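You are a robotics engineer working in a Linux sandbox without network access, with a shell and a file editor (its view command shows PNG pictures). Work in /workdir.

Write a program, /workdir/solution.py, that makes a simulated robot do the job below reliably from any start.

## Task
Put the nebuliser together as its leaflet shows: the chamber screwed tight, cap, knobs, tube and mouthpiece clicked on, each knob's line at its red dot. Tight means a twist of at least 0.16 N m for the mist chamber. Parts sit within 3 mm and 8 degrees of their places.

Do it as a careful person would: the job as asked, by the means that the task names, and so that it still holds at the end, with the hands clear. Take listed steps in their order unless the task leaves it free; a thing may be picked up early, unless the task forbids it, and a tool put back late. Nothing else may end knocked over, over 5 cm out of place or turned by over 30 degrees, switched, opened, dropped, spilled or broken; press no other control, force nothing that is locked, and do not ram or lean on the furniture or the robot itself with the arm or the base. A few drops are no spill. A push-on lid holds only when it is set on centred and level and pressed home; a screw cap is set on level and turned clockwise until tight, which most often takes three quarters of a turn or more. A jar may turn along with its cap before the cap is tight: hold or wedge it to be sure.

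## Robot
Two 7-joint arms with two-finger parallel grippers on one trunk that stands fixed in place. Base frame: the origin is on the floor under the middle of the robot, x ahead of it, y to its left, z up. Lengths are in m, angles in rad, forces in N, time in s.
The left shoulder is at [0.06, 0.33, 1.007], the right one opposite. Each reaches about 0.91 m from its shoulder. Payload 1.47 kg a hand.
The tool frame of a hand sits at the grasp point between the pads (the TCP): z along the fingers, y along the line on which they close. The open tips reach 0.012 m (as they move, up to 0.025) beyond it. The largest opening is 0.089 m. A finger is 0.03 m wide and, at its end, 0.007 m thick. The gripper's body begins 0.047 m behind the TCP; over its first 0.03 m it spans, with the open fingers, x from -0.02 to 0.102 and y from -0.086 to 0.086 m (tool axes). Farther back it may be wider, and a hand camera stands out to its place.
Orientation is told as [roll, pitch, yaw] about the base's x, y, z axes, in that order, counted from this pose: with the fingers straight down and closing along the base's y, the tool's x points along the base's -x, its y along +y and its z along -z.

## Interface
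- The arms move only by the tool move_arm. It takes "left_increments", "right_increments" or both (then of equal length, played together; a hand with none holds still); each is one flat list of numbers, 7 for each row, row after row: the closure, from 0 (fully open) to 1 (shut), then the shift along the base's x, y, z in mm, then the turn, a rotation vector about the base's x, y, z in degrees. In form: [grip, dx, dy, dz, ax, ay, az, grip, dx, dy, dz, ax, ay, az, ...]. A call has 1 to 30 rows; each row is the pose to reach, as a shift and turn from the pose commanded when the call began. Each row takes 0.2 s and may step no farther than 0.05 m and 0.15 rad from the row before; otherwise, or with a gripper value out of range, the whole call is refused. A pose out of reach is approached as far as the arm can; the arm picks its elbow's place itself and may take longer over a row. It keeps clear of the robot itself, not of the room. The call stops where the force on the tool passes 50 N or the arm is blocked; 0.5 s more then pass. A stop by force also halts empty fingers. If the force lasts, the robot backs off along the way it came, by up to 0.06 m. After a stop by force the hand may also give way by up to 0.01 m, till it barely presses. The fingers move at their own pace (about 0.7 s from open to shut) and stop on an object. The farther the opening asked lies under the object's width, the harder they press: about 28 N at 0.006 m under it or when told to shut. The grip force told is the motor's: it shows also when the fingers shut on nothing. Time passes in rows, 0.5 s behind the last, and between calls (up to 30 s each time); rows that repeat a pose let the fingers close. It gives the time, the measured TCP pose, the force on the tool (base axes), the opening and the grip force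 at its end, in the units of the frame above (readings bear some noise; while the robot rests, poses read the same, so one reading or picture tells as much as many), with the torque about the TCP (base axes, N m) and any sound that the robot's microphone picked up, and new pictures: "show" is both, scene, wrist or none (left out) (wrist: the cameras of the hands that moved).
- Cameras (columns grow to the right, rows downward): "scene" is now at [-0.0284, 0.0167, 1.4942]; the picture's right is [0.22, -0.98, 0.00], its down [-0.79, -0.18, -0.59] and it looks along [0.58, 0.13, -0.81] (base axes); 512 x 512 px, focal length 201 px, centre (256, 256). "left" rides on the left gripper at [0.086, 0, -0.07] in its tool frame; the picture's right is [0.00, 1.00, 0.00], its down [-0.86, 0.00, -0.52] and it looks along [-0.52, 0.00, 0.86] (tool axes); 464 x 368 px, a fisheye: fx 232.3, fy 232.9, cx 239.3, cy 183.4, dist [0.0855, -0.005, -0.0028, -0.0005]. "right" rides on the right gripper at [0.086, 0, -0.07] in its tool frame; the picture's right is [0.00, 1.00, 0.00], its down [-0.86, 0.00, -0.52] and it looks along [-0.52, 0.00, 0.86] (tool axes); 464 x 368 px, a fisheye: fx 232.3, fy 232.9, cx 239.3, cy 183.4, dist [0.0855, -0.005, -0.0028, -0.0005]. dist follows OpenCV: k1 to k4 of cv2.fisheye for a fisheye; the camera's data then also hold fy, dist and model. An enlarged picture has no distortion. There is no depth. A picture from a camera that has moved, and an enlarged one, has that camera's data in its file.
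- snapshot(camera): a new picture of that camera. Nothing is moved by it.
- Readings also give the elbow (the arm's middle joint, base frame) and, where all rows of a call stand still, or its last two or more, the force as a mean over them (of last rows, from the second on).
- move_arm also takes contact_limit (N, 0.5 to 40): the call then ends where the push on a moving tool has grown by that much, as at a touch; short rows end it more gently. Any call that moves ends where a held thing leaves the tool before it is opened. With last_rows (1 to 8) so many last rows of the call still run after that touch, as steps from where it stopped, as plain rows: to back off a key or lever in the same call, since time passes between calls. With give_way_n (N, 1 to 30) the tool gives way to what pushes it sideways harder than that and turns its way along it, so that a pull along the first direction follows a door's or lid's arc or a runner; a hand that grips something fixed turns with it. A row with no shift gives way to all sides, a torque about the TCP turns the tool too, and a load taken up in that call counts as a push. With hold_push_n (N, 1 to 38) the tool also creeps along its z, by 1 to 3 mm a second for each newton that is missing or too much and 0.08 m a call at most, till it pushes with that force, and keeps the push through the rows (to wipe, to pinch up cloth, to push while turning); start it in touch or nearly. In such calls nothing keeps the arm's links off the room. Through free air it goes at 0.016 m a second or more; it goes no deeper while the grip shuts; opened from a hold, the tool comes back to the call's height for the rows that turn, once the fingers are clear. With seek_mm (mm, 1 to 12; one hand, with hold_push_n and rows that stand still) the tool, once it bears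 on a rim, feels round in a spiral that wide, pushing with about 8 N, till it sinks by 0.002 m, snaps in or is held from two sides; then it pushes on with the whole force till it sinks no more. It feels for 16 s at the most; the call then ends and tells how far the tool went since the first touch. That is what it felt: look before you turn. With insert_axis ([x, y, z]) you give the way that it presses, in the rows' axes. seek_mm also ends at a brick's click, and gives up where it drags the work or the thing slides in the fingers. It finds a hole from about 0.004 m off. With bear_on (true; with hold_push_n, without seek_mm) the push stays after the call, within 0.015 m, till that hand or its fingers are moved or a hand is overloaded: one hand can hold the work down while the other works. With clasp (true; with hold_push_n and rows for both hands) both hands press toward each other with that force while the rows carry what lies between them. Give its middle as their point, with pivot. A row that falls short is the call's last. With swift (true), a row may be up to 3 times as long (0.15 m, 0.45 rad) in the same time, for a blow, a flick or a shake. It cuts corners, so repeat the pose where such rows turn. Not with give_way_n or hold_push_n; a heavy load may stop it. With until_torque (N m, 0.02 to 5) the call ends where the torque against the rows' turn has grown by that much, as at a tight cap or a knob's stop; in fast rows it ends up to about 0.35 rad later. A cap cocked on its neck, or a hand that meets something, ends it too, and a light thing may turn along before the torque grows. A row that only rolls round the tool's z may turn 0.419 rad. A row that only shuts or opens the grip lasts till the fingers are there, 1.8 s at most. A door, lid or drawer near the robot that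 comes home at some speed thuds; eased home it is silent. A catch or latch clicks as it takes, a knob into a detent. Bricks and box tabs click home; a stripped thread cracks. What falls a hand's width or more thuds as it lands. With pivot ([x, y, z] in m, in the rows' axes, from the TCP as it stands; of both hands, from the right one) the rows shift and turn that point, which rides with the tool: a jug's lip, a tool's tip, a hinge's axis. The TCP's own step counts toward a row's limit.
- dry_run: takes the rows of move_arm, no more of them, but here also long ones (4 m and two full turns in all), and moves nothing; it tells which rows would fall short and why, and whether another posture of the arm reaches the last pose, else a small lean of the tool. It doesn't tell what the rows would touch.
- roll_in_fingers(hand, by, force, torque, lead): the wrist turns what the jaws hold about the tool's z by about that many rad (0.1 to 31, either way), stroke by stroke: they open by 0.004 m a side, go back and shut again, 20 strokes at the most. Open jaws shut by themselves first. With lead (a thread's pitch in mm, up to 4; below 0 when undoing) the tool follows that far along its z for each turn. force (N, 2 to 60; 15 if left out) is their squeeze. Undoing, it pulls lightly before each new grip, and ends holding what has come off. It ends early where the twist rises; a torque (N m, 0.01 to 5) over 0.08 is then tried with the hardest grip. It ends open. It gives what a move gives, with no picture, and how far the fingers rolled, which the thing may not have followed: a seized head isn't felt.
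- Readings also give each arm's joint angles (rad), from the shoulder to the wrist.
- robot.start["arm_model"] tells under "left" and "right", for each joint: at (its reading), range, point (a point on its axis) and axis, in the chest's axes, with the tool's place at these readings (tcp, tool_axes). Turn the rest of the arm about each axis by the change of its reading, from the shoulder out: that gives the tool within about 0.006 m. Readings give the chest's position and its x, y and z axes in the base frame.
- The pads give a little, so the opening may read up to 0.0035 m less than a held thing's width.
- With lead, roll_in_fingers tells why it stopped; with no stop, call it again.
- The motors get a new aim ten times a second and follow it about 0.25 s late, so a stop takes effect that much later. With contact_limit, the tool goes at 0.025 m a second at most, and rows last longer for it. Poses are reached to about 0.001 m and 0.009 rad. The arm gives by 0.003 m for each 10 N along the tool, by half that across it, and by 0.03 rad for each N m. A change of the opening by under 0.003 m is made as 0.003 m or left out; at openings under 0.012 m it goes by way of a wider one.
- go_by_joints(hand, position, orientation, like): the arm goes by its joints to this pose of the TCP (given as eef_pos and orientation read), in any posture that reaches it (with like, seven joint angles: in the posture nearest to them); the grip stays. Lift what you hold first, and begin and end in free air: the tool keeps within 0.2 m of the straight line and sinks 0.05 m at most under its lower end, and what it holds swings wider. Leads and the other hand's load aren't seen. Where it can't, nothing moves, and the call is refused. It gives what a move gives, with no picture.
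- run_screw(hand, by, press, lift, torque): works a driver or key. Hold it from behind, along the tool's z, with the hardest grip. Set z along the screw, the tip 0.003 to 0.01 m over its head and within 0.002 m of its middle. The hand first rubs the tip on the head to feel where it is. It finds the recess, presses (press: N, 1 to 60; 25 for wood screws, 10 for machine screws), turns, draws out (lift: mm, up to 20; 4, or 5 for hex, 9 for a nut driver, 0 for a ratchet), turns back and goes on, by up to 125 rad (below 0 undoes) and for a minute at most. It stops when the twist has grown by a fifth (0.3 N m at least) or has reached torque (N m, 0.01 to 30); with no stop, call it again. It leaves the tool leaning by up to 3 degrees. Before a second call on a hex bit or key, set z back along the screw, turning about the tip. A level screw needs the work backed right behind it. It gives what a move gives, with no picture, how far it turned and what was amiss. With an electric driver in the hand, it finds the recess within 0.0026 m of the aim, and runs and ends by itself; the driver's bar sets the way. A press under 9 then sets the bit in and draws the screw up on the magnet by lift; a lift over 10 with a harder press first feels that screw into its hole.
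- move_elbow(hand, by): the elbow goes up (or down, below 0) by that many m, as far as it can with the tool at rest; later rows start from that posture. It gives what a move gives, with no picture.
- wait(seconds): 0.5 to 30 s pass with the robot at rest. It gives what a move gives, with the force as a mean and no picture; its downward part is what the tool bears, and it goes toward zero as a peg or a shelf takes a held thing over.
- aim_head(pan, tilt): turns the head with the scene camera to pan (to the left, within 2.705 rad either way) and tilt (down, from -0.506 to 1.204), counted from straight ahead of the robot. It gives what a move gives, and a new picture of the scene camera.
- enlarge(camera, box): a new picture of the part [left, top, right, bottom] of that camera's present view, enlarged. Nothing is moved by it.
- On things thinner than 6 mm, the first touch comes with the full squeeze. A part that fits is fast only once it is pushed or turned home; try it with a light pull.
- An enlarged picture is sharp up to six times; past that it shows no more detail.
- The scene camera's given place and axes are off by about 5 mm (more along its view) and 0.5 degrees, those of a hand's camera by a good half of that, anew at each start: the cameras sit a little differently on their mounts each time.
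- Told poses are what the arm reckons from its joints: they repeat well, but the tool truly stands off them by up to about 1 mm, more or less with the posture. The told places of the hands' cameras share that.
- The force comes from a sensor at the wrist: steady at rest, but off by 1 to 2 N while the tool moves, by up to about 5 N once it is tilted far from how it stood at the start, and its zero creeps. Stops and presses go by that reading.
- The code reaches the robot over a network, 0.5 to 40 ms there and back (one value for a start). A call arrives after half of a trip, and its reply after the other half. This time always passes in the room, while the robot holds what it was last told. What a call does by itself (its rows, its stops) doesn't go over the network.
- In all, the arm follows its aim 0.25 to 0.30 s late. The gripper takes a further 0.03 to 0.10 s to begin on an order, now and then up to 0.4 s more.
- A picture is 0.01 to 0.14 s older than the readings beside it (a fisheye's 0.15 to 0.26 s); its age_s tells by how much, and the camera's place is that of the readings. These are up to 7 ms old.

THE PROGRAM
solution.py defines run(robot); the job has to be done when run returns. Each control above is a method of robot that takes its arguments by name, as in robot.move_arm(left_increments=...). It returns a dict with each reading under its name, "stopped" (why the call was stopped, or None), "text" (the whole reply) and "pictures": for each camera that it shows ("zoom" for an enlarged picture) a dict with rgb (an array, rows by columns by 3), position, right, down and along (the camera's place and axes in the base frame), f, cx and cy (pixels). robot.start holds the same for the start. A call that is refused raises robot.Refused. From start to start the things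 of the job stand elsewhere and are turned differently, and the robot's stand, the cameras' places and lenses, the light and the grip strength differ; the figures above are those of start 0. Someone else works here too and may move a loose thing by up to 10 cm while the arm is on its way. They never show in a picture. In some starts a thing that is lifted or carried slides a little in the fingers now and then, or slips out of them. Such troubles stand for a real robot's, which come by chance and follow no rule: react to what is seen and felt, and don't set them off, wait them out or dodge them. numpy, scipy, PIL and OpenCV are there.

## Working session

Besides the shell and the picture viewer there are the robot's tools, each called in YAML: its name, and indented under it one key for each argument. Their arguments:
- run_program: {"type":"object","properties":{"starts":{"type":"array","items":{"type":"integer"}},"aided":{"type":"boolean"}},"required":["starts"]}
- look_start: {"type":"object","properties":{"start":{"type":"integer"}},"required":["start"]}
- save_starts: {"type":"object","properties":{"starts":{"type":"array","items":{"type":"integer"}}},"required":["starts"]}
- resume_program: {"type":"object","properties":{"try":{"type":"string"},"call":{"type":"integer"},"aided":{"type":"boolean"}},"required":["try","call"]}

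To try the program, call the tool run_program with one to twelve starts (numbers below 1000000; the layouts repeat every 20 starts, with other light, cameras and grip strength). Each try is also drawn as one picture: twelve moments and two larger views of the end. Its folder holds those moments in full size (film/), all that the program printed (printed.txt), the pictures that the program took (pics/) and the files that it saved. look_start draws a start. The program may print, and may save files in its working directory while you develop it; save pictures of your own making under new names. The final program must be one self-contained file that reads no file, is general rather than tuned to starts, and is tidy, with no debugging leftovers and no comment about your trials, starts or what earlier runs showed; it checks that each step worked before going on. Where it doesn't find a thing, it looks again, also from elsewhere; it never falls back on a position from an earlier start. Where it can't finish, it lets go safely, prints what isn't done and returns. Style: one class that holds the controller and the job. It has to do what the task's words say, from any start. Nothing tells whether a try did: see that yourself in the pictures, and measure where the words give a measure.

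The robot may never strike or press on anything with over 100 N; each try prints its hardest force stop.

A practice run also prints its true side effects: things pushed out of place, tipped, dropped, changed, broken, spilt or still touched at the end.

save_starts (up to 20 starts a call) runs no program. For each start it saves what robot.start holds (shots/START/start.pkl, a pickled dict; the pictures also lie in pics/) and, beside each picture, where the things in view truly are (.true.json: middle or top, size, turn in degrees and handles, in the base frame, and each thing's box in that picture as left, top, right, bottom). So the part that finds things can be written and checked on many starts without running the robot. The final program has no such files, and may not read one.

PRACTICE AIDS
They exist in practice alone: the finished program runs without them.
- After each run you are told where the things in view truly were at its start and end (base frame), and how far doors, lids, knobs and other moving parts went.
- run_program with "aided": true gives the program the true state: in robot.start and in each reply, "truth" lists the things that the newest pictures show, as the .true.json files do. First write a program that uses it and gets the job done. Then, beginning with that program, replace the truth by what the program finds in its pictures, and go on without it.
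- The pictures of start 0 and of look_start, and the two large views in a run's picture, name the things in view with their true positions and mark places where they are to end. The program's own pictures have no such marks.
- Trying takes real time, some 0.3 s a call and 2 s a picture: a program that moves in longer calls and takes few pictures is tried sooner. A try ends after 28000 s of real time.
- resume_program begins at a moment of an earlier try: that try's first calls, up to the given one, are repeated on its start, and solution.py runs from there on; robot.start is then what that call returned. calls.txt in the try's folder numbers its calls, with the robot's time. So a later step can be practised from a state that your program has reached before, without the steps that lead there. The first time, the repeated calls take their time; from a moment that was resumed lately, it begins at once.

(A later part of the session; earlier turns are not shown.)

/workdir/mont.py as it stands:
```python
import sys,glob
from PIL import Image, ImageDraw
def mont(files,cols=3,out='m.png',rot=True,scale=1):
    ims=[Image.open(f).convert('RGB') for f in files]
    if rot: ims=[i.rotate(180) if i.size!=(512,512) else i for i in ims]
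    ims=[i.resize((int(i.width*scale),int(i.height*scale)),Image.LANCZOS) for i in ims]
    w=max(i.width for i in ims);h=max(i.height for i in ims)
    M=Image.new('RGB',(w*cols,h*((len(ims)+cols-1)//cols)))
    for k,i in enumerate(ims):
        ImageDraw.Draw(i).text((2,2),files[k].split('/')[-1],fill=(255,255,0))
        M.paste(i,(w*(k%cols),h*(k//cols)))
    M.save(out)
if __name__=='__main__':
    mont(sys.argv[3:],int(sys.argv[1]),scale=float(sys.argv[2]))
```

run_program:
  starts: [0,1,2,3,5,6]
  aided: true

```text
start 0: the program ran to its end; ended at 333 s after 232 calls; force stops 0; side effects: none; picture: runs/011_start0/film.png
truly, at the start (base frame, m): nebuliser base middle [0.679, 0.019, 0.785], turned -90.0 degrees; cup holder ring middle [0.585, 0.169, 0.758], turned -90.0 degrees; medicine cup middle [0.586, 0.254, 0.766], turned -90.0 degrees; green baffle middle [0.67, 0.169, 0.773], turned -90.0 degrees; air filter middle [0.668, -0.131, 0.761], turned -90.0 degrees; mist chamber middle [0.691, 0.253, 0.791], turned -90.0 degrees; ribbed tube middle [0.755, 0.173, 0.782], turned -90.0 degrees; mouthpiece middle [0.748, -0.132, 0.775], turned -90.0 degrees; filter cap middle [0.668, -0.201, 0.763], turned -90.0 degrees; mist knob middle [0.588, -0.131, 0.759], turned -90.0 degrees; timer knob middle [0.588, -0.201, 0.759], turned -90.0 degrees; plaster pack middle [0.565, 0.42, 0.748], turned -87.0 degrees; folded green t-shirt middle [0.661, -0.425, 0.771], turned -89.0 degrees; folded green t-shirt middle [0.66, -0.434, 0.75], turned -91.0 degrees; nebuliser parts board middle [0.669, 0.019, 0.751], turned -90.0 degrees; gauze pack middle [0.64, 0.415, 0.748], turned -94.0 degrees
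truly, at the end (base frame, m): nebuliser base middle [0.679, 0.018, 0.785], turned -90.0 degrees; cup holder ring middle [0.678, -0.027, 0.821], turned -90.0 degrees; medicine cup middle [0.678, -0.027, 0.822], turned -91.0 degrees; green baffle middle [0.67, 0.168, 0.773], turned -90.0 degrees; air filter middle [0.707, 0.069, 0.813], turned -90.0 degrees; mist chamber middle [0.691, 0.253, 0.791], turned -90.0 degrees; ribbed tube middle [0.755, 0.173, 0.782], turned -90.0 degrees; mouthpiece middle [0.748, -0.132, 0.775], turned -90.0 degrees; filter cap middle [0.707, 0.068, 0.816], turned -91.0 degrees; mist knob middle [0.653, 0.083, 0.812], turned -91.0 degrees; timer knob middle [0.653, 0.037, 0.812], turned -90.0 degrees; folded green t-shirt middle [0.661, -0.425, 0.771], turned -89.0 degrees; folded green t-shirt middle [0.66, -0.434, 0.75], turned -91.0 degrees; nebuliser parts board middle [0.669, 0.019, 0.751], turned -90.0 degrees; gauze pack middle [0.64, 0.415, 0.748], turned -94.0 degrees; plaster pack middle [0.565, 0.42, 0.748], turned -87.0 degrees
the green baffle is not where it was
the green baffle is not in the fingers
END t 333.0 calls 232 fitted 6

start 1: the program crashed; ended at 23 s after 11 calls; force stops 0; side effects: none; picture: runs/011_start1/film.png
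truly, at the start (base frame, m): nebuliser base middle [0.684, 0.032, 0.785], turned -91.0 degrees; cup holder ring middle [0.59, 0.183, 0.758], turned -91.0 degrees; medicine cup middle [0.591, 0.268, 0.766], turned -91.0 degrees; green baffle middle [0.675, 0.182, 0.773], turned -91.0 degrees; air filter middle [0.672, -0.118, 0.761], turned -91.0 degrees; mist chamber middle [0.696, 0.267, 0.791], turned -91.0 degrees; ribbed tube middle [0.76, 0.186, 0.782], turned -91.0 degrees; mouthpiece middle [0.752, -0.118, 0.775], turned -91.0 degrees; filter cap middle [0.672, -0.188, 0.763], turned -91.0 degrees; mist knob middle [0.592, -0.117, 0.759], turned -91.0 degrees; timer knob middle [0.592, -0.187, 0.759], turned -91.0 degrees; plaster pack middle [0.565, 0.42, 0.748], turned -87.0 degrees; nebuliser parts board middle [0.674, 0.032, 0.751], turned -91.0 degrees; folded green t-shirt middle [0.661, -0.425, 0.771], turned -89.0 degrees; gauze pack middle [0.64, 0.415, 0.748], turned -94.0 degrees; folded green t-shirt middle [0.66, -0.434, 0.75], turned -91.0 degrees
truly, at the end (base frame, m): nebuliser base middle [0.684, 0.032, 0.785], turned -91.0 degrees; cup holder ring middle [0.59, 0.183, 0.758], turned -91.0 degrees; medicine cup middle [0.591, 0.268, 0.766], turned -91.0 degrees; green baffle middle [0.675, 0.182, 0.773], turned -91.0 degrees; air filter middle [0.672, -0.118, 0.761], turned -91.0 degrees; mist chamber middle [0.696, 0.267, 0.791], turned -91.0 degrees; ribbed tube middle [0.76, 0.186, 0.782], turned -91.0 degrees; mouthpiece middle [0.752, -0.118, 0.775], turned -91.0 degrees; filter cap middle [0.672, -0.188, 0.763], turned -91.0 degrees; mist knob middle [0.592, -0.117, 0.759], turned -91.0 degrees; timer knob middle [0.592,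 -0.187, 0.759], turned -91.0 degrees; nebuliser parts board middle [0.674, 0.032, 0.751], turned -91.0 degrees; folded green t-shirt middle [0.661, -0.425, 0.771], turned -89.0 degrees; folded green t-shirt middle [0.66, -0.434, 0.75], turned -91.0 degrees; gauze pack middle [0.64, 0.415, 0.748], turned -94.0 degrees; plaster pack middle [0.565, 0.42, 0.748], turned -87.0 degrees
END t 23.3 calls 11 fitted 0
Traceback (most recent call last):
  File "solution.py", line 926, in run
    try: (globals().get('experiment') or Dev.run)(s)
         ~~~~~~~~~~~~~~~~~~~~~~~~~~~~~~~~~~~~~~~~^^^
  File "solution.py", line 861, in run
    self.prepare()
    ~~~~~~~~~~~~^^
  File "solution.py", line 855, in prepare
    self.calibrate()
    ~~~~~~~~~~~~~~^^
  File "solution.py", line 602, in calibrate
    pose = self.match_base(view, 28, [3, 3, 5, 0.01, 0.01, 0.03])
  File "solution.py", line 590, in match_base
    raise Trouble("the base is not where it was")
<run_path>.Trouble: the base is not where it was

start 2: the program ran to its end; ended at 76 s after 37 calls; force stops 0; side effects: none; picture: runs/011_start2/film.png
truly, at the start (base frame, m): nebuliser base middle [0.69, 0.02, 0.785], turned -90.0 degrees; cup holder ring middle [0.595, 0.17, 0.758], turned -90.0 degrees; medicine cup middle [0.595, 0.255, 0.766], turned -90.0 degrees; green baffle middle [0.68, 0.17, 0.773], turned -90.0 degrees; air filter middle [0.68, -0.13, 0.761], turned -90.0 degrees; mist chamber middle [0.7, 0.255, 0.791], turned -90.0 degrees; ribbed tube middle [0.765, 0.175, 0.782], turned -90.0 degrees; mouthpiece middle [0.76, -0.13, 0.775], turned -90.0 degrees; filter cap middle [0.68, -0.2, 0.763], turned -90.0 degrees; mist knob middle [0.6, -0.13, 0.759], turned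 -90.0 degrees; timer knob middle [0.6, -0.2, 0.759], turned -90.0 degrees; plaster pack middle [0.565, 0.42, 0.748], turned -87.0 degrees; nebuliser parts board middle [0.68, 0.02, 0.751], turned -90.0 degrees
truly, at the end (base frame, m): nebuliser base middle [0.69, 0.02, 0.785], turned -90.0 degrees; cup holder ring middle [0.595, 0.17, 0.758], turned -90.0 degrees; medicine cup middle [0.595, 0.255, 0.766], turned -90.0 degrees; green baffle middle [0.68, 0.17, 0.773], turned -90.0 degrees; air filter middle [0.68, -0.023, 0.813], turned 93.0 degrees; mist chamber middle [0.7, 0.255, 0.791], turned -90.0 degrees; ribbed tube middle [0.765, 0.175, 0.782], turned -90.0 degrees; mouthpiece middle [0.76, -0.13, 0.775], turned -90.0 degrees; filter cap middle [0.68, -0.2, 0.763], turned -90.0 degrees; mist knob middle [0.6, -0.13, 0.759], turned -90.0 degrees; timer knob middle [0.6, -0.2, 0.759], turned -90.0 degrees; nebuliser parts board middle [0.68, 0.02, 0.751], turned -90.0 degrees; plaster pack middle [0.565, 0.42, 0.748], turned -87.0 degrees; gauze pack middle [0.64, 0.415, 0.748], turned -94.0 degrees; ointment pack middle [0.715, 0.42, 0.748], turned -88.0 degrees; nebuliser leaflet middle [0.962, 0.127, 0.873], turned -88.0 degrees
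the air filter is not in the fingers
END t 75.5 calls 37 fitted 0

start 3: the program crashed; ended at 17 s after 7 calls; force stops 0; side effects: none; picture: runs/011_start3/film.png
truly, at the start (base frame, m): nebuliser base middle [0.696, 0.025, 0.785], turned -87.0 degrees; cup holder ring middle [0.593, 0.17, 0.758], turned -87.0 degrees; medicine cup middle [0.589, 0.255, 0.766], turned -87.0 degrees; green baffle middle [0.678, 0.175, 0.773], turned -87.0 degrees; air filter middle [0.694, -0.125, 0.761], turned -87.0 degrees; mist chamber middle [0.694, 0.261, 0.791], turned -87.0 degrees; ribbed tube middle [0.763, 0.184, 0.782], turned -87.0 degrees; mouthpiece middle [0.773, -0.121, 0.775], turned -87.0 degrees; filter cap middle [0.697, -0.195, 0.763], turned -87.0 degrees; mist knob middle [0.614, -0.129, 0.759], turned -87.0 degrees; timer knob middle [0.617, -0.199, 0.759], turned -87.0 degrees; plaster pack middle [0.565, 0.42, 0.748], turned -87.0 degrees; gauze pack middle [0.64, 0.415, 0.748], turned -94.0 degrees; ointment pack middle [0.715, 0.42, 0.748], turned -88.0 degrees
truly, at the end (base frame, m): nebuliser base middle [0.696, 0.025, 0.785], turned -87.0 degrees; cup holder ring middle [0.593, 0.17, 0.758], turned -87.0 degrees; medicine cup middle [0.589, 0.255, 0.766], turned -87.0 degrees; green baffle middle [0.678, 0.175, 0.773], turned -87.0 degrees; air filter middle [0.694, -0.125, 0.761], turned -87.0 degrees; mist chamber middle [0.694, 0.261, 0.791], turned -87.0 degrees; ribbed tube middle [0.763, 0.184, 0.782], turned -87.0 degrees; mouthpiece middle [0.773, -0.121, 0.775], turned -87.0 degrees; filter cap middle [0.697, -0.195, 0.763], turned -87.0 degrees; mist knob middle [0.614, -0.129, 0.759], turned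 -87.0 degrees; timer knob middle [0.617, -0.199, 0.759], turned -87.0 degrees; nebuliser parts board middle [0.686, 0.025, 0.751], turned -87.0 degrees; folded green t-shirt middle [0.661, -0.425, 0.771], turned -89.0 degrees; folded green t-shirt middle [0.66, -0.434, 0.75], turned -91.0 degrees; nebuliser leaflet middle [1.0, 0.105, 0.873], turned -92.0 degrees; purple dish middle [0.87, -0.515, 0.751], turned -90.0 degrees
END t 16.7 calls 7 fitted 0
Traceback (most recent call last):
  File "solution.py", line 926, in run
    try: (globals().get('experiment') or Dev.run)(s)
         ~~~~~~~~~~~~~~~~~~~~~~~~~~~~~~~~~~~~~~~~^^^
  File "solution.py", line 861, in run
    self.prepare()
    ~~~~~~~~~~~~^^
  File "solution.py", line 855, in prepare
    self.calibrate()
    ~~~~~~~~~~~~~~^^
  File "solution.py", line 602, in calibrate
    pose = self.match_base(view, 28, [3, 3, 5, 0.01, 0.01, 0.03])
  File "solution.py", line 590, in match_base
    raise Trouble("the base is not where it was")
<run_path>.Trouble: the base is not where it was

start 5: the program ran to its end; ended at 341 s after 235 calls; force stops 0; side effects: none; picture: runs/011_start5/film.png
truly, at the start (base frame, m): nebuliser base middle [0.69, 0.043, 0.785], turned -86.0 degrees; cup holder ring middle [0.586, 0.187, 0.758], turned -86.0 degrees; medicine cup middle [0.58, 0.271, 0.766], turned -86.0 degrees; green baffle middle [0.671, 0.192, 0.773], turned -86.0 degrees; air filter middle [0.69, -0.107, 0.761], turned -86.0 degrees; mist chamber middle [0.685, 0.278, 0.791], turned -86.0 degrees; ribbed tube middle [0.755, 0.203, 0.782], turned -86.0 degrees; mouthpiece middle [0.77, -0.102, 0.775], turned -86.0 degrees; filter cap middle [0.695, -0.177, 0.763], turned -86.0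 degrees; mist knob middle [0.61, -0.112, 0.759], turned -86.0 degrees; timer knob middle [0.615, -0.182, 0.759], turned -86.0 degrees; nebuliser parts board middle [0.68, 0.042, 0.751], turned -86.0 degrees; plaster pack middle [0.565, 0.42, 0.748], turned -87.0 degrees; folded green t-shirt middle [0.661, -0.425, 0.771], turned -89.0 degrees
truly, at the end (base frame, m): nebuliser base middle [0.69, 0.043, 0.785], turned -86.0 degrees; cup holder ring middle [0.694, -0.001, 0.821], turned -87.0 degrees; medicine cup middle [0.694, 0.0, 0.822], turned -87.0 degrees; green baffle middle [0.695, 0.0, 0.832], turned -86.0 degrees; air filter middle [0.715, 0.095, 0.813], turned -87.0 degrees; mist chamber middle [0.685, 0.278, 0.791], turned -86.0 degrees; ribbed tube middle [0.755, 0.203, 0.782], turned -86.0 degrees; mouthpiece middle [0.77, -0.102, 0.775], turned -86.0 degrees; filter cap middle [0.715, 0.095, 0.816], turned -86.0 degrees; mist knob middle [0.66, 0.105, 0.812], turned -86.0 degrees; timer knob middle [0.663, 0.059, 0.812], turned -86.0 degrees; nebuliser parts board middle [0.68, 0.042, 0.751], turned -86.0 degrees; folded green t-shirt middle [0.661, -0.425, 0.771], turned -89.0 degrees; folded green t-shirt middle [0.66, -0.434, 0.75], turned -91.0 degrees; nebuliser leaflet middle [1.005, 0.14, 0.873], turned -84.0 degrees; purple dish middle [0.87, -0.515, 0.751], turned -90.0 degrees
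the green baffle does not sit right
END t 340.7 calls 235 fitted 6

start 6: the program ran to its end; ended at 120 s after 83 calls; force stops 0; side effects: neb filter is still touched; picture: runs/011_start6/film.png
truly, at the start (base frame, m): nebuliser base middle [0.685, 0.03, 0.785], turned -92.0 degrees; cup holder ring middle [0.595, 0.184, 0.758], turned -92.0 degrees; medicine cup middle [0.598, 0.269, 0.766], turned -92.0 degrees; green baffle middle [0.68, 0.181, 0.773], turned -92.0 degrees; air filter middle [0.67, -0.119, 0.761], turned -92.0 degrees; mist chamber middle [0.703, 0.265, 0.791], turned -92.0 degrees; ribbed tube middle [0.765, 0.183, 0.782], turned -92.0 degrees; mouthpiece middle [0.749, -0.122, 0.775], turned -92.0 degrees; filter cap middle [0.667, -0.189, 0.763], turned -92.0 degrees; mist knob middle [0.59, -0.116, 0.759], turned -92.0 degrees; timer knob middle [0.587, -0.186, 0.759], turned -92.0 degrees; plaster pack middle [0.565, 0.42, 0.748], turned -87.0 degrees
truly, at the end (base frame, m): nebuliser base middle [0.685, 0.03, 0.785], turned -92.0 degrees; cup holder ring middle [0.595, 0.184, 0.758], turned -92.0 degrees; medicine cup middle [0.598, 0.269, 0.766], turned -92.0 degrees; green baffle middle [0.68, 0.181, 0.773], turned -92.0 degrees; air filter middle [0.711, 0.078, 0.827], turned -88.0 degrees; mist chamber middle [0.703, 0.265, 0.791], turned -92.0 degrees; ribbed tube middle [0.765, 0.183, 0.782], turned -92.0 degrees; mouthpiece middle [0.749, -0.122, 0.775], turned -92.0 degrees; filter cap middle [0.667, -0.189, 0.763], turned -92.0 degrees; mist knob middle [0.59, -0.116, 0.759], turned -92.0 degrees; timer knob middle [0.587, -0.186, 0.759], turned -92.0 degrees; nebuliser parts board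 middle [0.675, 0.031, 0.751], turned -92.0 degrees; plaster pack middle [0.565, 0.42, 0.748], turned -87.0 degrees; gauze pack middle [0.64, 0.415, 0.748], turned -94.0 degrees; ointment pack middle [0.715, 0.42, 0.748], turned -88.0 degrees; nebuliser leaflet middle [1.005, 0.138, 0.873], turned -88.0 degrees
the air filter does not go on
END t 120.3 calls 83 fitted 0
```

```bash
cd /workdir; cut -c1-230 runs/011_start1/log.txt; echo; tail -n 3 runs/011_start3/log.txt | cut -c1-230; echo; tail -n 22 runs/011_start2/log.txt | cut -c1-330; echo; tail -n 16 runs/011_start0/log.txt | cut -c1-260; tail -n 5 runs/011_start5/log.txt | cut -c1-260
```

```text
1 t4 <module>/prepare l [554.  379.9 973.9] yaw 0.1 sl 160.1 L [-0.5  0.2  0.   0. ] w 88.9 0  
2 t7 <module>/prepare r [ 554.6 -380.1  974. ] yaw -0.1 sl 160.0 L [-0.1  -0.1   0.    0.03] w 88.9 0  
3 t8 prepare/spot_base r [ 554.6 -379.8  974.4] yaw -0.0 sl 159.9 L [ 0.    0.1  -0.1   0.02] w 88.9 0  
5 t13 use/park/travel r [ 554.5 -380.2  974.4] yaw -0.2 sl 160.0 L [ 0.1   0.   -0.1   0.03] w 88.9 0  
6 t16 prepare/calibrate l [626.1  16.2 874.8] yaw 10.2 sl 159.9 L [-0.4   0.2   0.1  -0.02] w 88.9 0  
   fit 7 match_base nebuliser base 0.84 [684.14  36.64 753.87] yaw -0.3 sl 0.1 step [-0.36 -1.36  3.87 -0.04  0.1  -0.3 ] ('TRUE', [0.684, 0.032], 0.751, -1.0, 0)
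8 t20 prepare/calibrate l [655.8  47.  875.1] yaw -29.9 sl 141.9 L [-0.8  -0.3  -0.6   0.06] w 88.9 0  
   fit 9 match_base nebuliser base 0.82 [686.92  36.08 754.31] yaw -0.3 sl 0.3 step [-0.58 -0.92  4.31 -0.22  0.16 -0.31] ('TRUE', [0.684, 0.032], 0.751, -1.0, 0)
10 t23 prepare/calibrate l [609.5  73.3 872.5] yaw -30.0 sl 170.0 L [-0.2  -0.1   0.1   0.01] w 88.9 0  
   fit 11 match_base nebuliser base 0.49 [688.41  37.76 750.65] yaw -0.0 sl 1.8 step [-0.09  0.76  0.65  1.74 -0.04 -0.04] ('TRUE', [0.684, 0.032], 0.751, -1.0, 0)

5 t13 use/park/travel r [ 554.3 -380.7  974.2] yaw -0.0 sl 160.1 L [-0.3   0.7  -0.3  -0.04] w 88.8 0  
6 t17 prepare/calibrate l [645.5   7.6 873.7] yaw 9.7 sl 159.9 L [ 0.1  -0.8  -0.1   0.04] w 88.8 0  
   fit 7 match_base nebuliser base 0.43 [696.41  26.58 750.93] yaw 1.8 sl 0.9 step [ 0.91  1.08  0.93  0.75 -0.49 -0.18] ('TRUE', [0.696, 0.025], 0.751, 3.0, 0)

   fit 18 match_base nebuliser base 0.88 [689.65  16.14 752.54] yaw 0.1 sl 0.1 step [ 0.09  0.14  2.15  0.07 -0.02  0.05] ('TRUE', [0.69, 0.02], 0.751, 0.0, 0)
19 t46 prepare/calibrate r [655.7   0.3 875.5] yaw 29.8 sl 141.8 L [-0.4  -0.4   0.2   0.01] w 88.8 0  
   fit 20 match_base nebuliser base 0.92 [691.95  16.64 752.59] yaw 0.1 sl 0.2 step [-0.61 -0.36  2.2   0.12  0.12  0.06] ('TRUE', [0.69, 0.02], 0.751, 0.0, 0)
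21 t49 prepare/calibrate r [610.  -26.3 873.7] yaw 30.2 sl 170.0 L [ 0.   -0.1   0.2   0.01] w 88.8 0  
   fit 22 match_base nebuliser base 0.89 [692.08  16.89 752.82] yaw 0.0 sl 0.3 step [-0.48 -0.11  2.44  0.3   0.12 -0.01] ('TRUE', [0.69, 0.02], 0.751, 0.0, 0)
23 t52 prepare/calibrate r [670.8 -34.  874.9] yaw 69.8 sl 154.9 L [-0.2   0.1   0.   -0.02] w 88.8 0  
   fit 24 match_base nebuliser base 0.96 [693.81  18.92 752.83] yaw 0.1 sl 0.3 step [-0.75 -0.07  2.44  0.25  0.22  0.06] ('TRUE', [0.69, 0.02], 0.751, 0.0, 0)
25 t58 survey/survey/travel r [ 613.6 -139.7  956.9] yaw 0.1 sl 155.1 L [-0.1  -0.5   0.4   0.04] w 88.8 0  
   survey {'air filter': [680.0, -130.0, 0], 'filter cap': [681.0, -200.0, 0], 'mouthpiece': [761.0, -129.0, 0], 'timer knob': [601.0, -200.0, 0], 'mist knob': [600.0, -130.0, 0]}
===== air filter after call 26
27 t62 survey/survey/travel r [ 613.6 -130.   957.2] yaw 0.1 sl 155.1 L [-0.3  -0.5   0.4   0.03] w 88.8 0  
   survey {'air filter': [680.0, -130.0, 0], 'filter cap': [681.0, -200.0, 0], 'mouthpiece': [761.0, -130.0, 0], 'timer knob': [601.0, -200.0, 0], 'mist knob': [600.0, -130.0, 0], 'cup holder ring': [594.0, 170.0, 0]}
29 t68 pick/travel r [ 677.  -130.5  820.4] yaw 19.9 sl 152.9 L [-0.2  -0.6   0.4   0.03] w 46.1 0  
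   fit 30 measure air filter 1.00 [ 680.33 -129.94  752.25] yaw 0.0 sl 0.0 step [-0.14 -0.19  0.    0.    0.    0.  ] ('TRUE', [0.68, -0.13], 0.751, 0.0, 0)
31 t69 pick r [ 677.  -131.4  812.7] yaw 19.9 sl 152.9 L [-0.4  -0.3   0.1   0.02] w 46.1 0  
32 t70 pick r [ 677.  -131.2  792.3] yaw 19.9 sl 152.9 L [-0.4  -0.3   0.4   0.02] w 46.1 0  
33 t72 pick r [ 677.  -131.2  792.3] yaw 19.9 sl 152.9 L [-0.3  -0.4   0.5   0.02] w 19.9 2  
   fit 34 measure air filter 0.64 [ 680.22 -129.41  752.25] yaw 0.0 sl 0.0 step [-0.1   0.53  0.    0.    0.    0.  ] ('TRUE', [0.68, -0.13], 0.751, 0.0, 0)
   fit 35 seen_in_hand air filter 0.82 [ 679.78 -130.14  750.93] yaw 0.0 sl 1.5 step [-0.45 -0.74 -1.32 -0.51  1.4   0.  ] ('TRUE', [0.68, -0.13], 0.751, 0.0, 0)
36 t73 pick r [ 677.  -131.7  812.3] yaw 19.9 sl 152.9 L [-0.4  -0.3   0.2   0.01] w 19.9 2  
37 t76 set_on/travel r [677.    8.5 867.5] yaw 19.8 sl 153.1 L [ 0.   -0.4   0.2   0.02] w 18.7 0 stopped in row 8 (right hand): the held thing left the tool; the commanded pose is now the measured one 
!!!!! TROUBLE the air filter is not in the fingers

220 t317 survey/survey/travel l [602.5 168.4 955.7] yaw -0.2 sl 154.9 L [ 0.1   0.1   0.2  -0.02] w 89.0 0  
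   survey {'green baffle': [670.0, 168.0, 0], 'mist chamber': [690.0, 253.0, 0], 'ribbed tube': [756.0, 173.0, 0]}
222 t322 pick/travel l [669.6 168.5 841.2] yaw -19.7 sl 160.0 L [ 0.1 -0.1  0.2  0. ] w 50.9 0  
   fit 223 measure green baffle 0.76 [670.42 168.81 750.47] yaw -0.4 sl 0.0 step [-0.29  0.34  0.    0.    0.    0.  ] ('TRUE', [0.67, 0.169], 0.751, 0.0, 0)
224 t323 pick l [670.1 168.8 833.5] yaw -20.2 sl 160.0 L [0.  0.  0.2 0. ] w 50.9 0  
225 t325 pick l [670.1 169.3 805. ] yaw -20.0 sl 160.0 L [ 0.3 -0.1 -0.1  0. ] w 50.9 0  
226 t326 pick/settle l [670.5 169.  806.8] yaw -20.1 sl 160.1 L [-0.2  0.   0.2  0. ] w 50.9 0  
227 t326 pick/settle l [670.2 168.8 804.2] yaw -20.0 sl 160.0 L [ 0.1 -0.3  0.4  0. ] w 50.9 0  
228 t327 pick/settle l [670.3 168.5 806.5] yaw -19.6 sl 160.1 L [-0.1  -0.4   0.2   0.01] w 50.9 0  
229 t328 pick/settle l [670.6 169.4 805. ] yaw -20.2 sl 159.7 L [-0.1  0.   0.2  0. ] w 50.9 0  
230 t330 pick l [670.7 169.6 805.1] yaw -20.2 sl 159.7 L [ 0.  -0.1  0.2  0. ] w 26.9 18  
   fit 231 measure green baffle 0.50 [670.8  169.19 750.47] yaw -0.4 sl 0.0 step [0.38 0.38 0.   0.   0.   0.  ] ('TRUE', [0.67, 0.169], 0.751, 0.0, 1)
!!!!! TROUBLE the green baffle is not where it was
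===== green baffle after call 231
232 t333 survey/survey/travel l [603.3 168.7 955. ] yaw -0.2 sl 155.1 L [-0.2  -0.1   0.2  -0.01] w 89.0 0  
!!!!! TROUBLE the green baffle is not in the fingers
232 t338 set_on l [694.3  -1.5 866.5] yaw -20.3 sl 159.9 L [ 0.   -0.1   0.4   0.01] w 26.9 17 stopped in row 17 (left hand): the force on the tool changed by as much as was asked; the commanded pose now lies on the row's line, as far along as t 
233 t339 release l [694.3  -1.5 866.4] yaw -20.3 sl 159.9 L [ 0.1  0.1 -0.2  0. ] w 38.8 0  
234 t341 release l [693.9  -1.2 912. ] yaw -20.3 sl 159.9 L [ 0.   -0.1  -0.5   0.02] w 38.8 0  
   fit 235 inspect green baffle 0.48 [694.    -2.6  810.52] yaw 4.0 sl 2.1 step [ 1.2  -0.53  1.18 -2.13 -0.06  0.  ] ('TRUE', [0.695, 0.0], 0.81, 4.0, 0)
!!!!! TROUBLE the green baffle does not sit right
```

```bash
cd /workdir && grep -A200 "=====" runs/011_start6/log.txt | grep -v settle | cut -c1-200 | sed -n 5,26p; python3 mont.py 4 0.8 $(ls runs/011_start1/d*.jpg | tail -1) $(ls runs/011_start3/d*.jpg | tail -1) $(ls runs/011_start0/d*.jpg | tail -2) $(ls runs/011_start5/d*.jpg | tail -1) $(ls runs/011_start6/d*hand.jpg | head -3)
```

```text
   fit 30 measure air filter 1.00 [ 669.22 -119.35  750.54] yaw -2.4 sl 0.0 step [-0.11  0.25  0.    0.    0.    0.  ] ('TRUE', [0.67, -0.119], 0.751, -2.0, 0)
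31 t66 pick r [ 665.9 -121.2  810.9] yaw 29.8 sl 153.0 L [ 0.   -0.1   0.4   0.02] w 45.4 0  
32 t68 pick r [ 665.9 -121.1  790.2] yaw 29.8 sl 153.0 L [ 0.1  -0.3   0.4   0.03] w 45.4 0  
37 t74 pick r [ 666.1 -121.   791.4] yaw 29.8 sl 153.0 L [ 0.2  -0.2   1.    0.03] w 19.8 2  
   fit 38 measure air filter 0.61 [ 669.31 -119.34  750.54] yaw -2.4 sl 0.0 step [0.09 0.01 0.   0.   0.   0.  ] ('TRUE', [0.669, -0.118], 0.751, -2.0, 1)
   fit 39 seen_in_hand air filter 0.71 [ 668.47 -119.2   749.18] yaw -2.4 sl 1.3 step [-0.85  0.15 -1.36 -0.63  1.1   0.  ] ('TRUE', [0.669, -0.118], 0.751, -2.0, 1)
40 t75 pick r [ 666.1 -120.9  810.9] yaw 29.8 sl 153.0 L [-0.1  0.   0.4  0. ] w 19.5 2  
41 t78 set_on/travel r [675.5  56.1 872.8] yaw 29.8 sl 153.0 L [0.2  0.1  0.3  0.01] w 19.8 2  
   fit 42 match_base nebuliser base 0.94 [684.44  30.03 750.54] yaw -2.4 sl 0.0 step [-0.3   0.38  0.    0.    0.   -0.27] ('TRUE', [0.685, 0.03], 0.751, -2.0, 0)
43 t81 set_on r [711.6  77.1 859.9] yaw 29.9 sl 153.0 L [-0.1  -0.2   0.3   0.01] w 19.8 3  
   fit 44 seen_in_hand air filter 0.72 [714.08  79.23 816.99] yaw -2.3 sl 0.5 step [ 0.12  0.33 -0.69  0.38 -0.66 -0.  ] ('TRUE', [0.714, 0.078], 0.816, -1.0, 12)
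47 t84 set_on r [712.6  77.4 849.6] yaw 29.8 sl 152.7 L [0.5  0.1  0.4  0.01] w 19.8 2 stopped in row 6 (right hand): the force on the tool changed by as much as was asked; the commanded pose now lies
48 t86 set_on r [709.7  77.1 853.9] yaw 29.9 sl 153.4 L [ 0.   -0.2  -0.4   0.01] w 19.8 2  
   fit 49 seen_in_hand air filter 0.55 [712.21  79.04 811.33] yaw -2.4 sl 0.7 step [ 0.29  0.39 -0.33  0.44 -0.77 -0.  ] ('TRUE', [0.712, 0.078], 0.81, -1.0, 13)
54 t91 set_on r [712.   77.1 849.6] yaw 29.8 sl 152.7 L [ 0.4   0.1   0.5  -0.01] w 19.8 3 stopped in row 5 (right hand): the force on the tool changed by as much as was asked; the commanded pose now 
55 t92 set_on r [710.4  77.1 854.4] yaw 29.7 sl 153.2 L [ 0.  -0.2  0.   0. ] w 19.8 2  
   fit 56 seen_in_hand air filter 0.70 [713.02  79.48 812.34] yaw -2.3 sl 1.1 step [ 0.46  0.47  0.17  0.19 -0.33 -0.  ] ('TRUE', [0.712, 0.078], 0.811, 0.0, 15)
61 t98 set_on r [712.9  77.4 848.7] yaw 29.8 sl 152.7 L [0.3 0.5 0.4 0. ] w 19.8 3 stopped in row 6 (right hand): the force on the tool changed by as much as was asked; the commanded pose now lies on 
62 t99 set_on r [710.6  77.  854.8] yaw 29.6 sl 153.2 L [-0.1  0.   0.2  0. ] w 19.8 2  
   fit 63 seen_in_hand air filter 0.68 [713.18  79.72 813.18] yaw -2.5 sl 1.1 step [ 0.42  0.82  0.61  0.19 -0.33 -0.  ] ('TRUE', [0.712, 0.078], 0.811, 0.0, 18)
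68 t105 set_on r [710.7  77.  849.2] yaw 30.0 sl 152.7 L [ 1.4  -0.3   0.7   0.01] w 19.5 3 stopped in row 6 (right hand): the force on the tool changed by as much as was asked; the commanded pose now
69 t106 set_on r [710.8  76.9 854.2] yaw 29.5 sl 153.5 L [-0.1  -0.1  -0.1   0.01] w 19.8 2  
```

View /workdir/m.png

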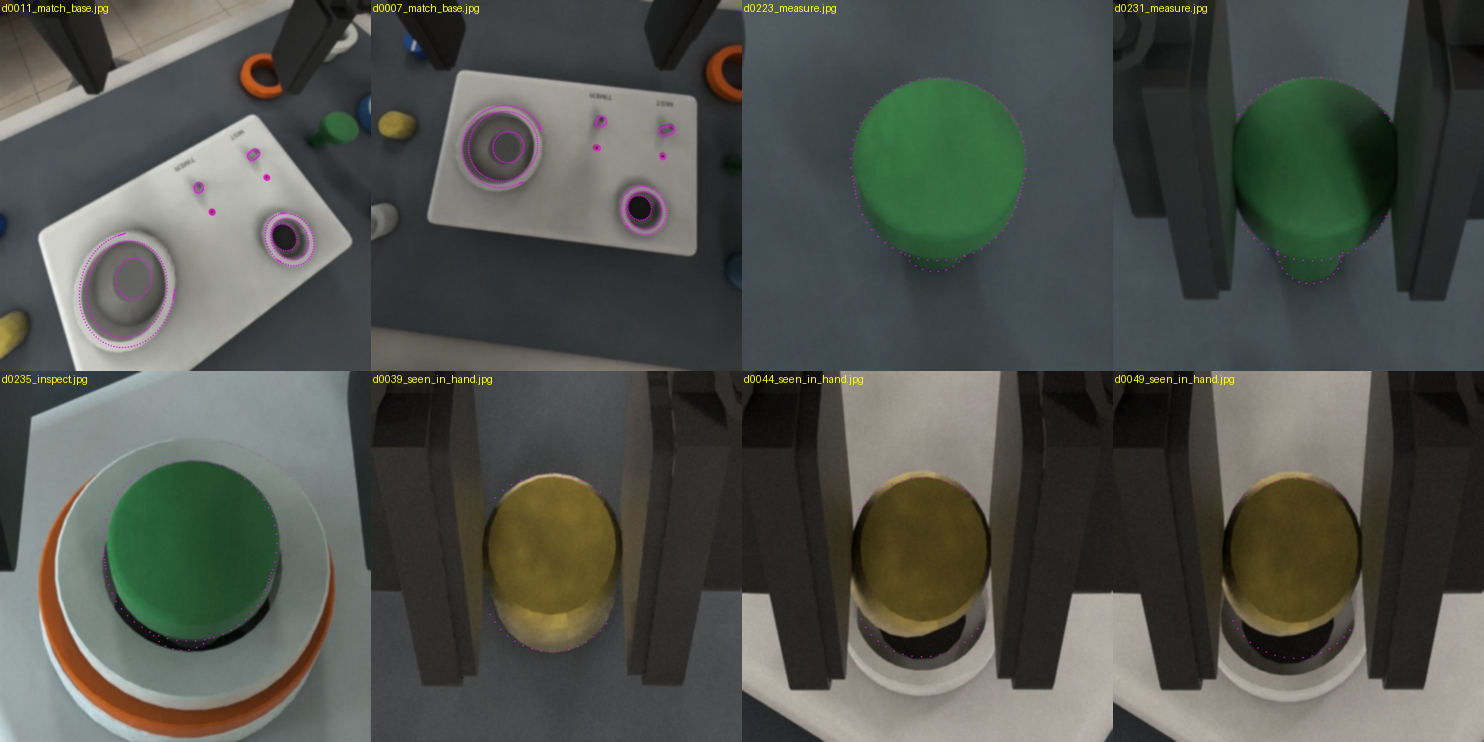

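```bash
cd /workdir && awk '/===== filter cap/,/===== mist knob/' runs/011_start5/log.txt | cut -c1-150 | grep -v "survey {"; grep -h "snap" runs/011_start[05]/log.txt | cut -c1-150; grep -h "fit.*\(inspect\|find_seat\)" runs/011_start[05]/log.txt | cut -c1-190
```

```text
===== filter cap after call 49
50 t90 survey/survey/travel r [ 628.8 -178.4  955.5] yaw 0.0 sl 155.1 L [-0.2  0.2 -0.1  0. ] w 88.4 0  
52 t95 pick/travel r [ 691.1 -179.1  821.8] yaw 19.8 sl 153.1 L [ 0.2   0.3  -0.1  -0.02] w 59.7 0  
   fit 53 measure filter cap 1.00 [ 694.75 -177.61  750.74] yaw 3.7 sl 0.0 step [0.57 0.05 0.   0.   0.   0.  ] ('TRUE', [0.695, -0.177], 0.751, 4.0, 
54 t96 pick r [ 691.1 -178.9  814.6] yaw 20.1 sl 153.2 L [-0.2   0.5   0.1  -0.03] w 59.7 0  
55 t98 pick r [ 691.6 -178.6  786.8] yaw 20.2 sl 152.8 L [-0.4   0.5   0.   -0.05] w 59.7 0  
56 t99 pick/settle r [ 691.5 -178.6  786.8] yaw 19.8 sl 153.1 L [-0.3   0.1   0.1  -0.01] w 59.7 0  
57 t100 pick/settle r [ 691.5 -178.7  788.1] yaw 19.8 sl 153.1 L [-0.4   0.3   0.   -0.03] w 59.7 0  
58 t101 pick/settle r [ 691.9 -179.1  786.5] yaw 20.2 sl 152.8 L [-0.4   0.4   0.1  -0.05] w 59.7 0  
59 t102 pick/settle r [ 692.  -178.8  787.3] yaw 20.1 sl 153.3 L [-0.3   0.1   0.2  -0.01] w 59.7 0  
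60 t103 pick r [ 692.  -178.9  787.3] yaw 20.1 sl 153.3 L [-0.3   0.1   0.4  -0.02] w 35.5 27  
   fit 61 measure filter cap 0.93 [ 694.52 -177.98  750.74] yaw 3.7 sl 0.0 step [ 0.77 -0.37  0.    0.    0.    0.  ] ('TRUE', [0.695, -0.177], 0.751,
   fit 62 seen_in_hand filter cap 0.92 [ 694.55 -177.94  750.88] yaw 3.7 sl 0.2 step [ 0.02  0.05  0.14 -0.07  0.19 -0.  ] ('TRUE', [0.695, -0.177], 0
63 t105 pick r [ 691.8 -179.   807.5] yaw 20.1 sl 153.3 L [-0.2 -0.1 -0.1  0. ] w 35.5 28  
64 t108 set_on/travel r [667.6  77.1 882.4] yaw 20.0 sl 152.9 L [-0.1   0.    0.1   0.01] w 35.5 28  
   fit 65 match_base nebuliser base 0.90 [690.8   42.25 750.74] yaw 3.6 sl 0.0 step [ 0.25 -0.18  0.    0.    0.   -0.06] ('TRUE', [0.69, 0.043], 0.75
66 t111 set_on r [713.5  93.3 869. ] yaw 20.1 sl 153.5 L [-0.2   0.2   0.   -0.02] w 35.5 27  
   fit 67 seen_in_hand filter cap 0.99 [716.12  94.43 832.48] yaw 3.7 sl 0.3 step [ 0.63  0.37  1.25  0.06 -0.15  0.  ] ('TRUE', [0.716, 0.095], 0.833
68 t112 set_on/settle r [712.3  92.2 863.7] yaw 20.1 sl 153.5 L [-0.1   0.   -0.1  -0.01] w 35.5 28  
69 t113 set_on/settle r [713.1  93.3 863.4] yaw 20.2 sl 153.0 L [-0.3  -0.3   0.    0.01] w 35.5 28  
70 t114 set_on/settle r [713.3  93.3 863.7] yaw 20.1 sl 153.5 L [-0.1   0.1  -0.2  -0.02] w 35.5 27  
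71 t115 set_on/settle r [713.   93.3 863.3] yaw 20.2 sl 153.1 L [ 0.2   0.1   0.   -0.01] w 35.5 27  
72 t118 set_on r [713.3  92.7 840.7] yaw 20.1 sl 153.5 L [-0.9   0.    0.6  -0.01] w 35.5 27 stopped in row 14 (right hand): the force on the tool cha
73 t119 release r [713.2  92.7 840.7] yaw 20.1 sl 153.5 L [-0.4  0.1  0.1  0. ] w 47.6 0  
74 t121 release r [713.   92.7 884.7] yaw 20.1 sl 153.5 L [-0.4 -0.1  0.   0. ] w 47.6 0  
75 t123 press_home r [718.2  95.1 866. ] yaw 19.8 sl 154.7 L [-0.3  -0.2   0.    0.01] w 6.8 0  
76 t124 press_home/settle r [717.7  94.5 865.3] yaw 20.0 sl 154.9 L [-0.5  -0.1  -0.1   0.01] w 6.8 0  
77 t126 press_home r [717.5  94.9 858.1] yaw 20.5 sl 155.0 L [-0.2  -0.1   0.9  -0.02] w 6.8 0 stopped in row 7 (right hand): the force on the tool ch
78 t127 press_home/bear r [717.1  94.4 857.8] yaw 20.5 sl 155.5 L [0.4  0.3  5.3  0.01] w 6.8 0  
79 t128 press_home/bear r [717.   94.5 857.7] yaw 20.5 sl 155.3 L [1. 1. 9. 0.] w 6.8 0  
80 t130 press_home/bear r [716.5  94.  856.9] yaw 20.4 sl 155.7 L [ 1.3   1.3  12.7  -0.01] w 6.8 0  
81 t131 press_home/bear r [717.4  94.4 856.4] yaw 20.3 sl 155.7 L [ 4.   3.3 15.2  0. ] w 6.8 0  {'heard': 'snap'}
82 t133 press_home/unload/bear r [717.4  94.6 856.7] yaw 20.3 sl 155.6 L [-2.   -1.1   5.   -0.01] w 6.8 0  
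83 t134 press_home/unload/bear r [718.5  95.2 858. ] yaw 20.2 sl 155.0 L [0.1  0.   0.3  0.01] w 6.8 0  
84 t136 press_home r [717.7  94.2 886.9] yaw 20.4 sl 155.1 L [-0.1   0.2   0.1  -0.01] w 6.8 0  
   fit 85 inspect filter cap 0.67 [715.65  93.86 802.87] yaw 3.6 sl 0.3 step [ 0.05 -0.05  0.13  0.21 -0.26  0.  ] ('TRUE', [0.715, 0.095], 0.803, 4.0
===== mist knob after call 85
84 t135 press_home/bear r [708.9  69.7 856.8] yaw 19.7 sl 155.1 L [ 5.2  3.2 15.3  0. ] w 7.0 0  {'heard': 'snap'}
126 t189 press_home/bear r [655.5  83.1 849.6] yaw 19.9 sl 155.1 L [ 3.2  0.8 12.7  0. ] w 7.7 0  {'heard': 'snap'}
166 t241 press_home/bear r [655.5  38.1 849.3] yaw 19.9 sl 155.2 L [ 2.3   1.4  18.1  -0.03] w 7.7 0  {'heard': 'snap'}
81 t131 press_home/bear r [717.4  94.4 856.4] yaw 20.3 sl 155.7 L [ 4.   3.3 15.2  0. ] w 6.8 0  {'heard': 'snap'}
120 t183 press_home/bear r [662.2 106.1 849. ] yaw 29.9 sl 155.7 L [ 3.5   2.   24.7   0.03] w 6.0 0  {'heard': 'snap'}
157 t234 press_home/bear r [665.   59.2 848.8] yaw 20.0 sl 155.8 L [ 4.1   1.9  21.5  -0.01] w 7.7 0  {'heard': 'snap'}
   fit 49 inspect air filter 0.85 [706.03  68.83 801.87] yaw -0.6 sl 4.3 step [-0.98  0.11 -0.61 -2.05  3.75 -0.  ] ('TRUE', [0.707, 0.069], 0.803, 0.0, 0)
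   fit 88 inspect filter cap 1.00 [707.39  69.01 802.53] yaw -0.6 sl 0.2 step [ 0.08  0.26  0.06  0.04 -0.19 -0.  ] ('TRUE', [0.707, 0.068], 0.803, -1.0, 0)
   fit 130 inspect mist knob 1.00 [653.08  83.15 802.92] yaw 0.3 sl 1.1 step [-0.19  0.27  0.45 -0.39 -1.01  0.7 ] ('TRUE', [0.653, 0.083], 0.803, -1.0, 0)
   fit 170 inspect timer knob 1.00 [653.04  37.02 802.67] yaw 0.4 sl 1.2 step [ 0.07  0.12  0.2  -0.23 -1.2   0.83] ('TRUE', [0.653, 0.037], 0.803, 0.0, 0)
   fit 197 inspect cup holder ring 0.94 [678.13 -26.69 813.15] yaw -0.4 sl 0.6 step [-0.38 -0.38 -0.33 -0.01  0.57 -0.  ] ('TRUE', [0.678, -0.027], 0.814, -1.0, 0)
   fit 211 find_seat cup holder ring 0.97 [678.1  -26.74 813.47] yaw -0.4 sl 0.0 step [-0.39 -0.43  0.    0.    0.    0.  ] ('TRUE', [0.678, -0.027], 0.814, -1.0, 0)
   fit 219 inspect medicine cup 0.97 [678.48 -26.39 805.31] yaw -0.4 sl 1.4 step [-0.01 -0.08 -0.76 -0.59 -1.24 -0.  ] ('TRUE', [0.678, -0.027], 0.807, -1.0, 0)
   fit 49 inspect air filter 0.96 [715.16  93.83 803.09] yaw 3.6 sl 3.5 step [-0.13 -0.29  0.35 -1.01  3.36  0.  ] ('TRUE', [0.716, 0.095], 0.803, 3.0, 0)
   fit 85 inspect filter cap 0.67 [715.65  93.86 802.87] yaw 3.6 sl 0.3 step [ 0.05 -0.05  0.13  0.21 -0.26  0.  ] ('TRUE', [0.715, 0.095], 0.803, 4.0, 0)
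   fit 124 inspect mist knob 0.97 [660.46 104.67 803.22] yaw 4.4 sl 0.5 step [-0.09 -0.29  0.47  0.38 -0.3   0.9 ] ('TRUE', [0.66, 0.105], 0.803, 4.0, 0)
   fit 161 inspect timer knob 0.90 [663.47  58.55 802.73] yaw 4.4 sl 1.0 step [ 0.24 -0.18 -0.01 -0.11 -0.96  0.76] ('TRUE', [0.663, 0.059], 0.803, 4.0, 0)
   fit 184 inspect cup holder ring 0.91 [693.1   -2.01 814.71] yaw 3.7 sl 0.4 step [0.8  0.13 0.97 0.04 0.38 0.  ] ('TRUE', [0.694, -0.001], 0.814, 3.0, 0)
   fit 201 find_seat cup holder ring 0.88 [692.91  -1.62 813.74] yaw 3.7 sl 0.0 step [0.66 0.2  0.   0.   0.   0.  ] ('TRUE', [0.694, -0.001], 0.814, 3.0, 0)
   fit 211 inspect medicine cup 0.95 [694.05  -1.   806.58] yaw 3.7 sl 0.9 step [ 1.8   0.82  0.24 -0.25 -0.91  0.  ] ('TRUE', [0.694, -0.001], 0.807, 4.0, 0)
   fit 228 find_seat medicine cup 0.92 [693.43  -1.15 806.34] yaw 4.0 sl 0.0 step [0.63 0.92 0.   0.   0.   0.  ] ('TRUE', [0.694, -0.001], 0.807, 4.0, 0)
   fit 235 inspect green baffle 0.48 [694.    -2.6  810.52] yaw 4.0 sl 2.1 step [ 1.2  -0.53  1.18 -2.13 -0.06  0.  ] ('TRUE', [0.695, 0.0], 0.81, 4.0, 0)
```

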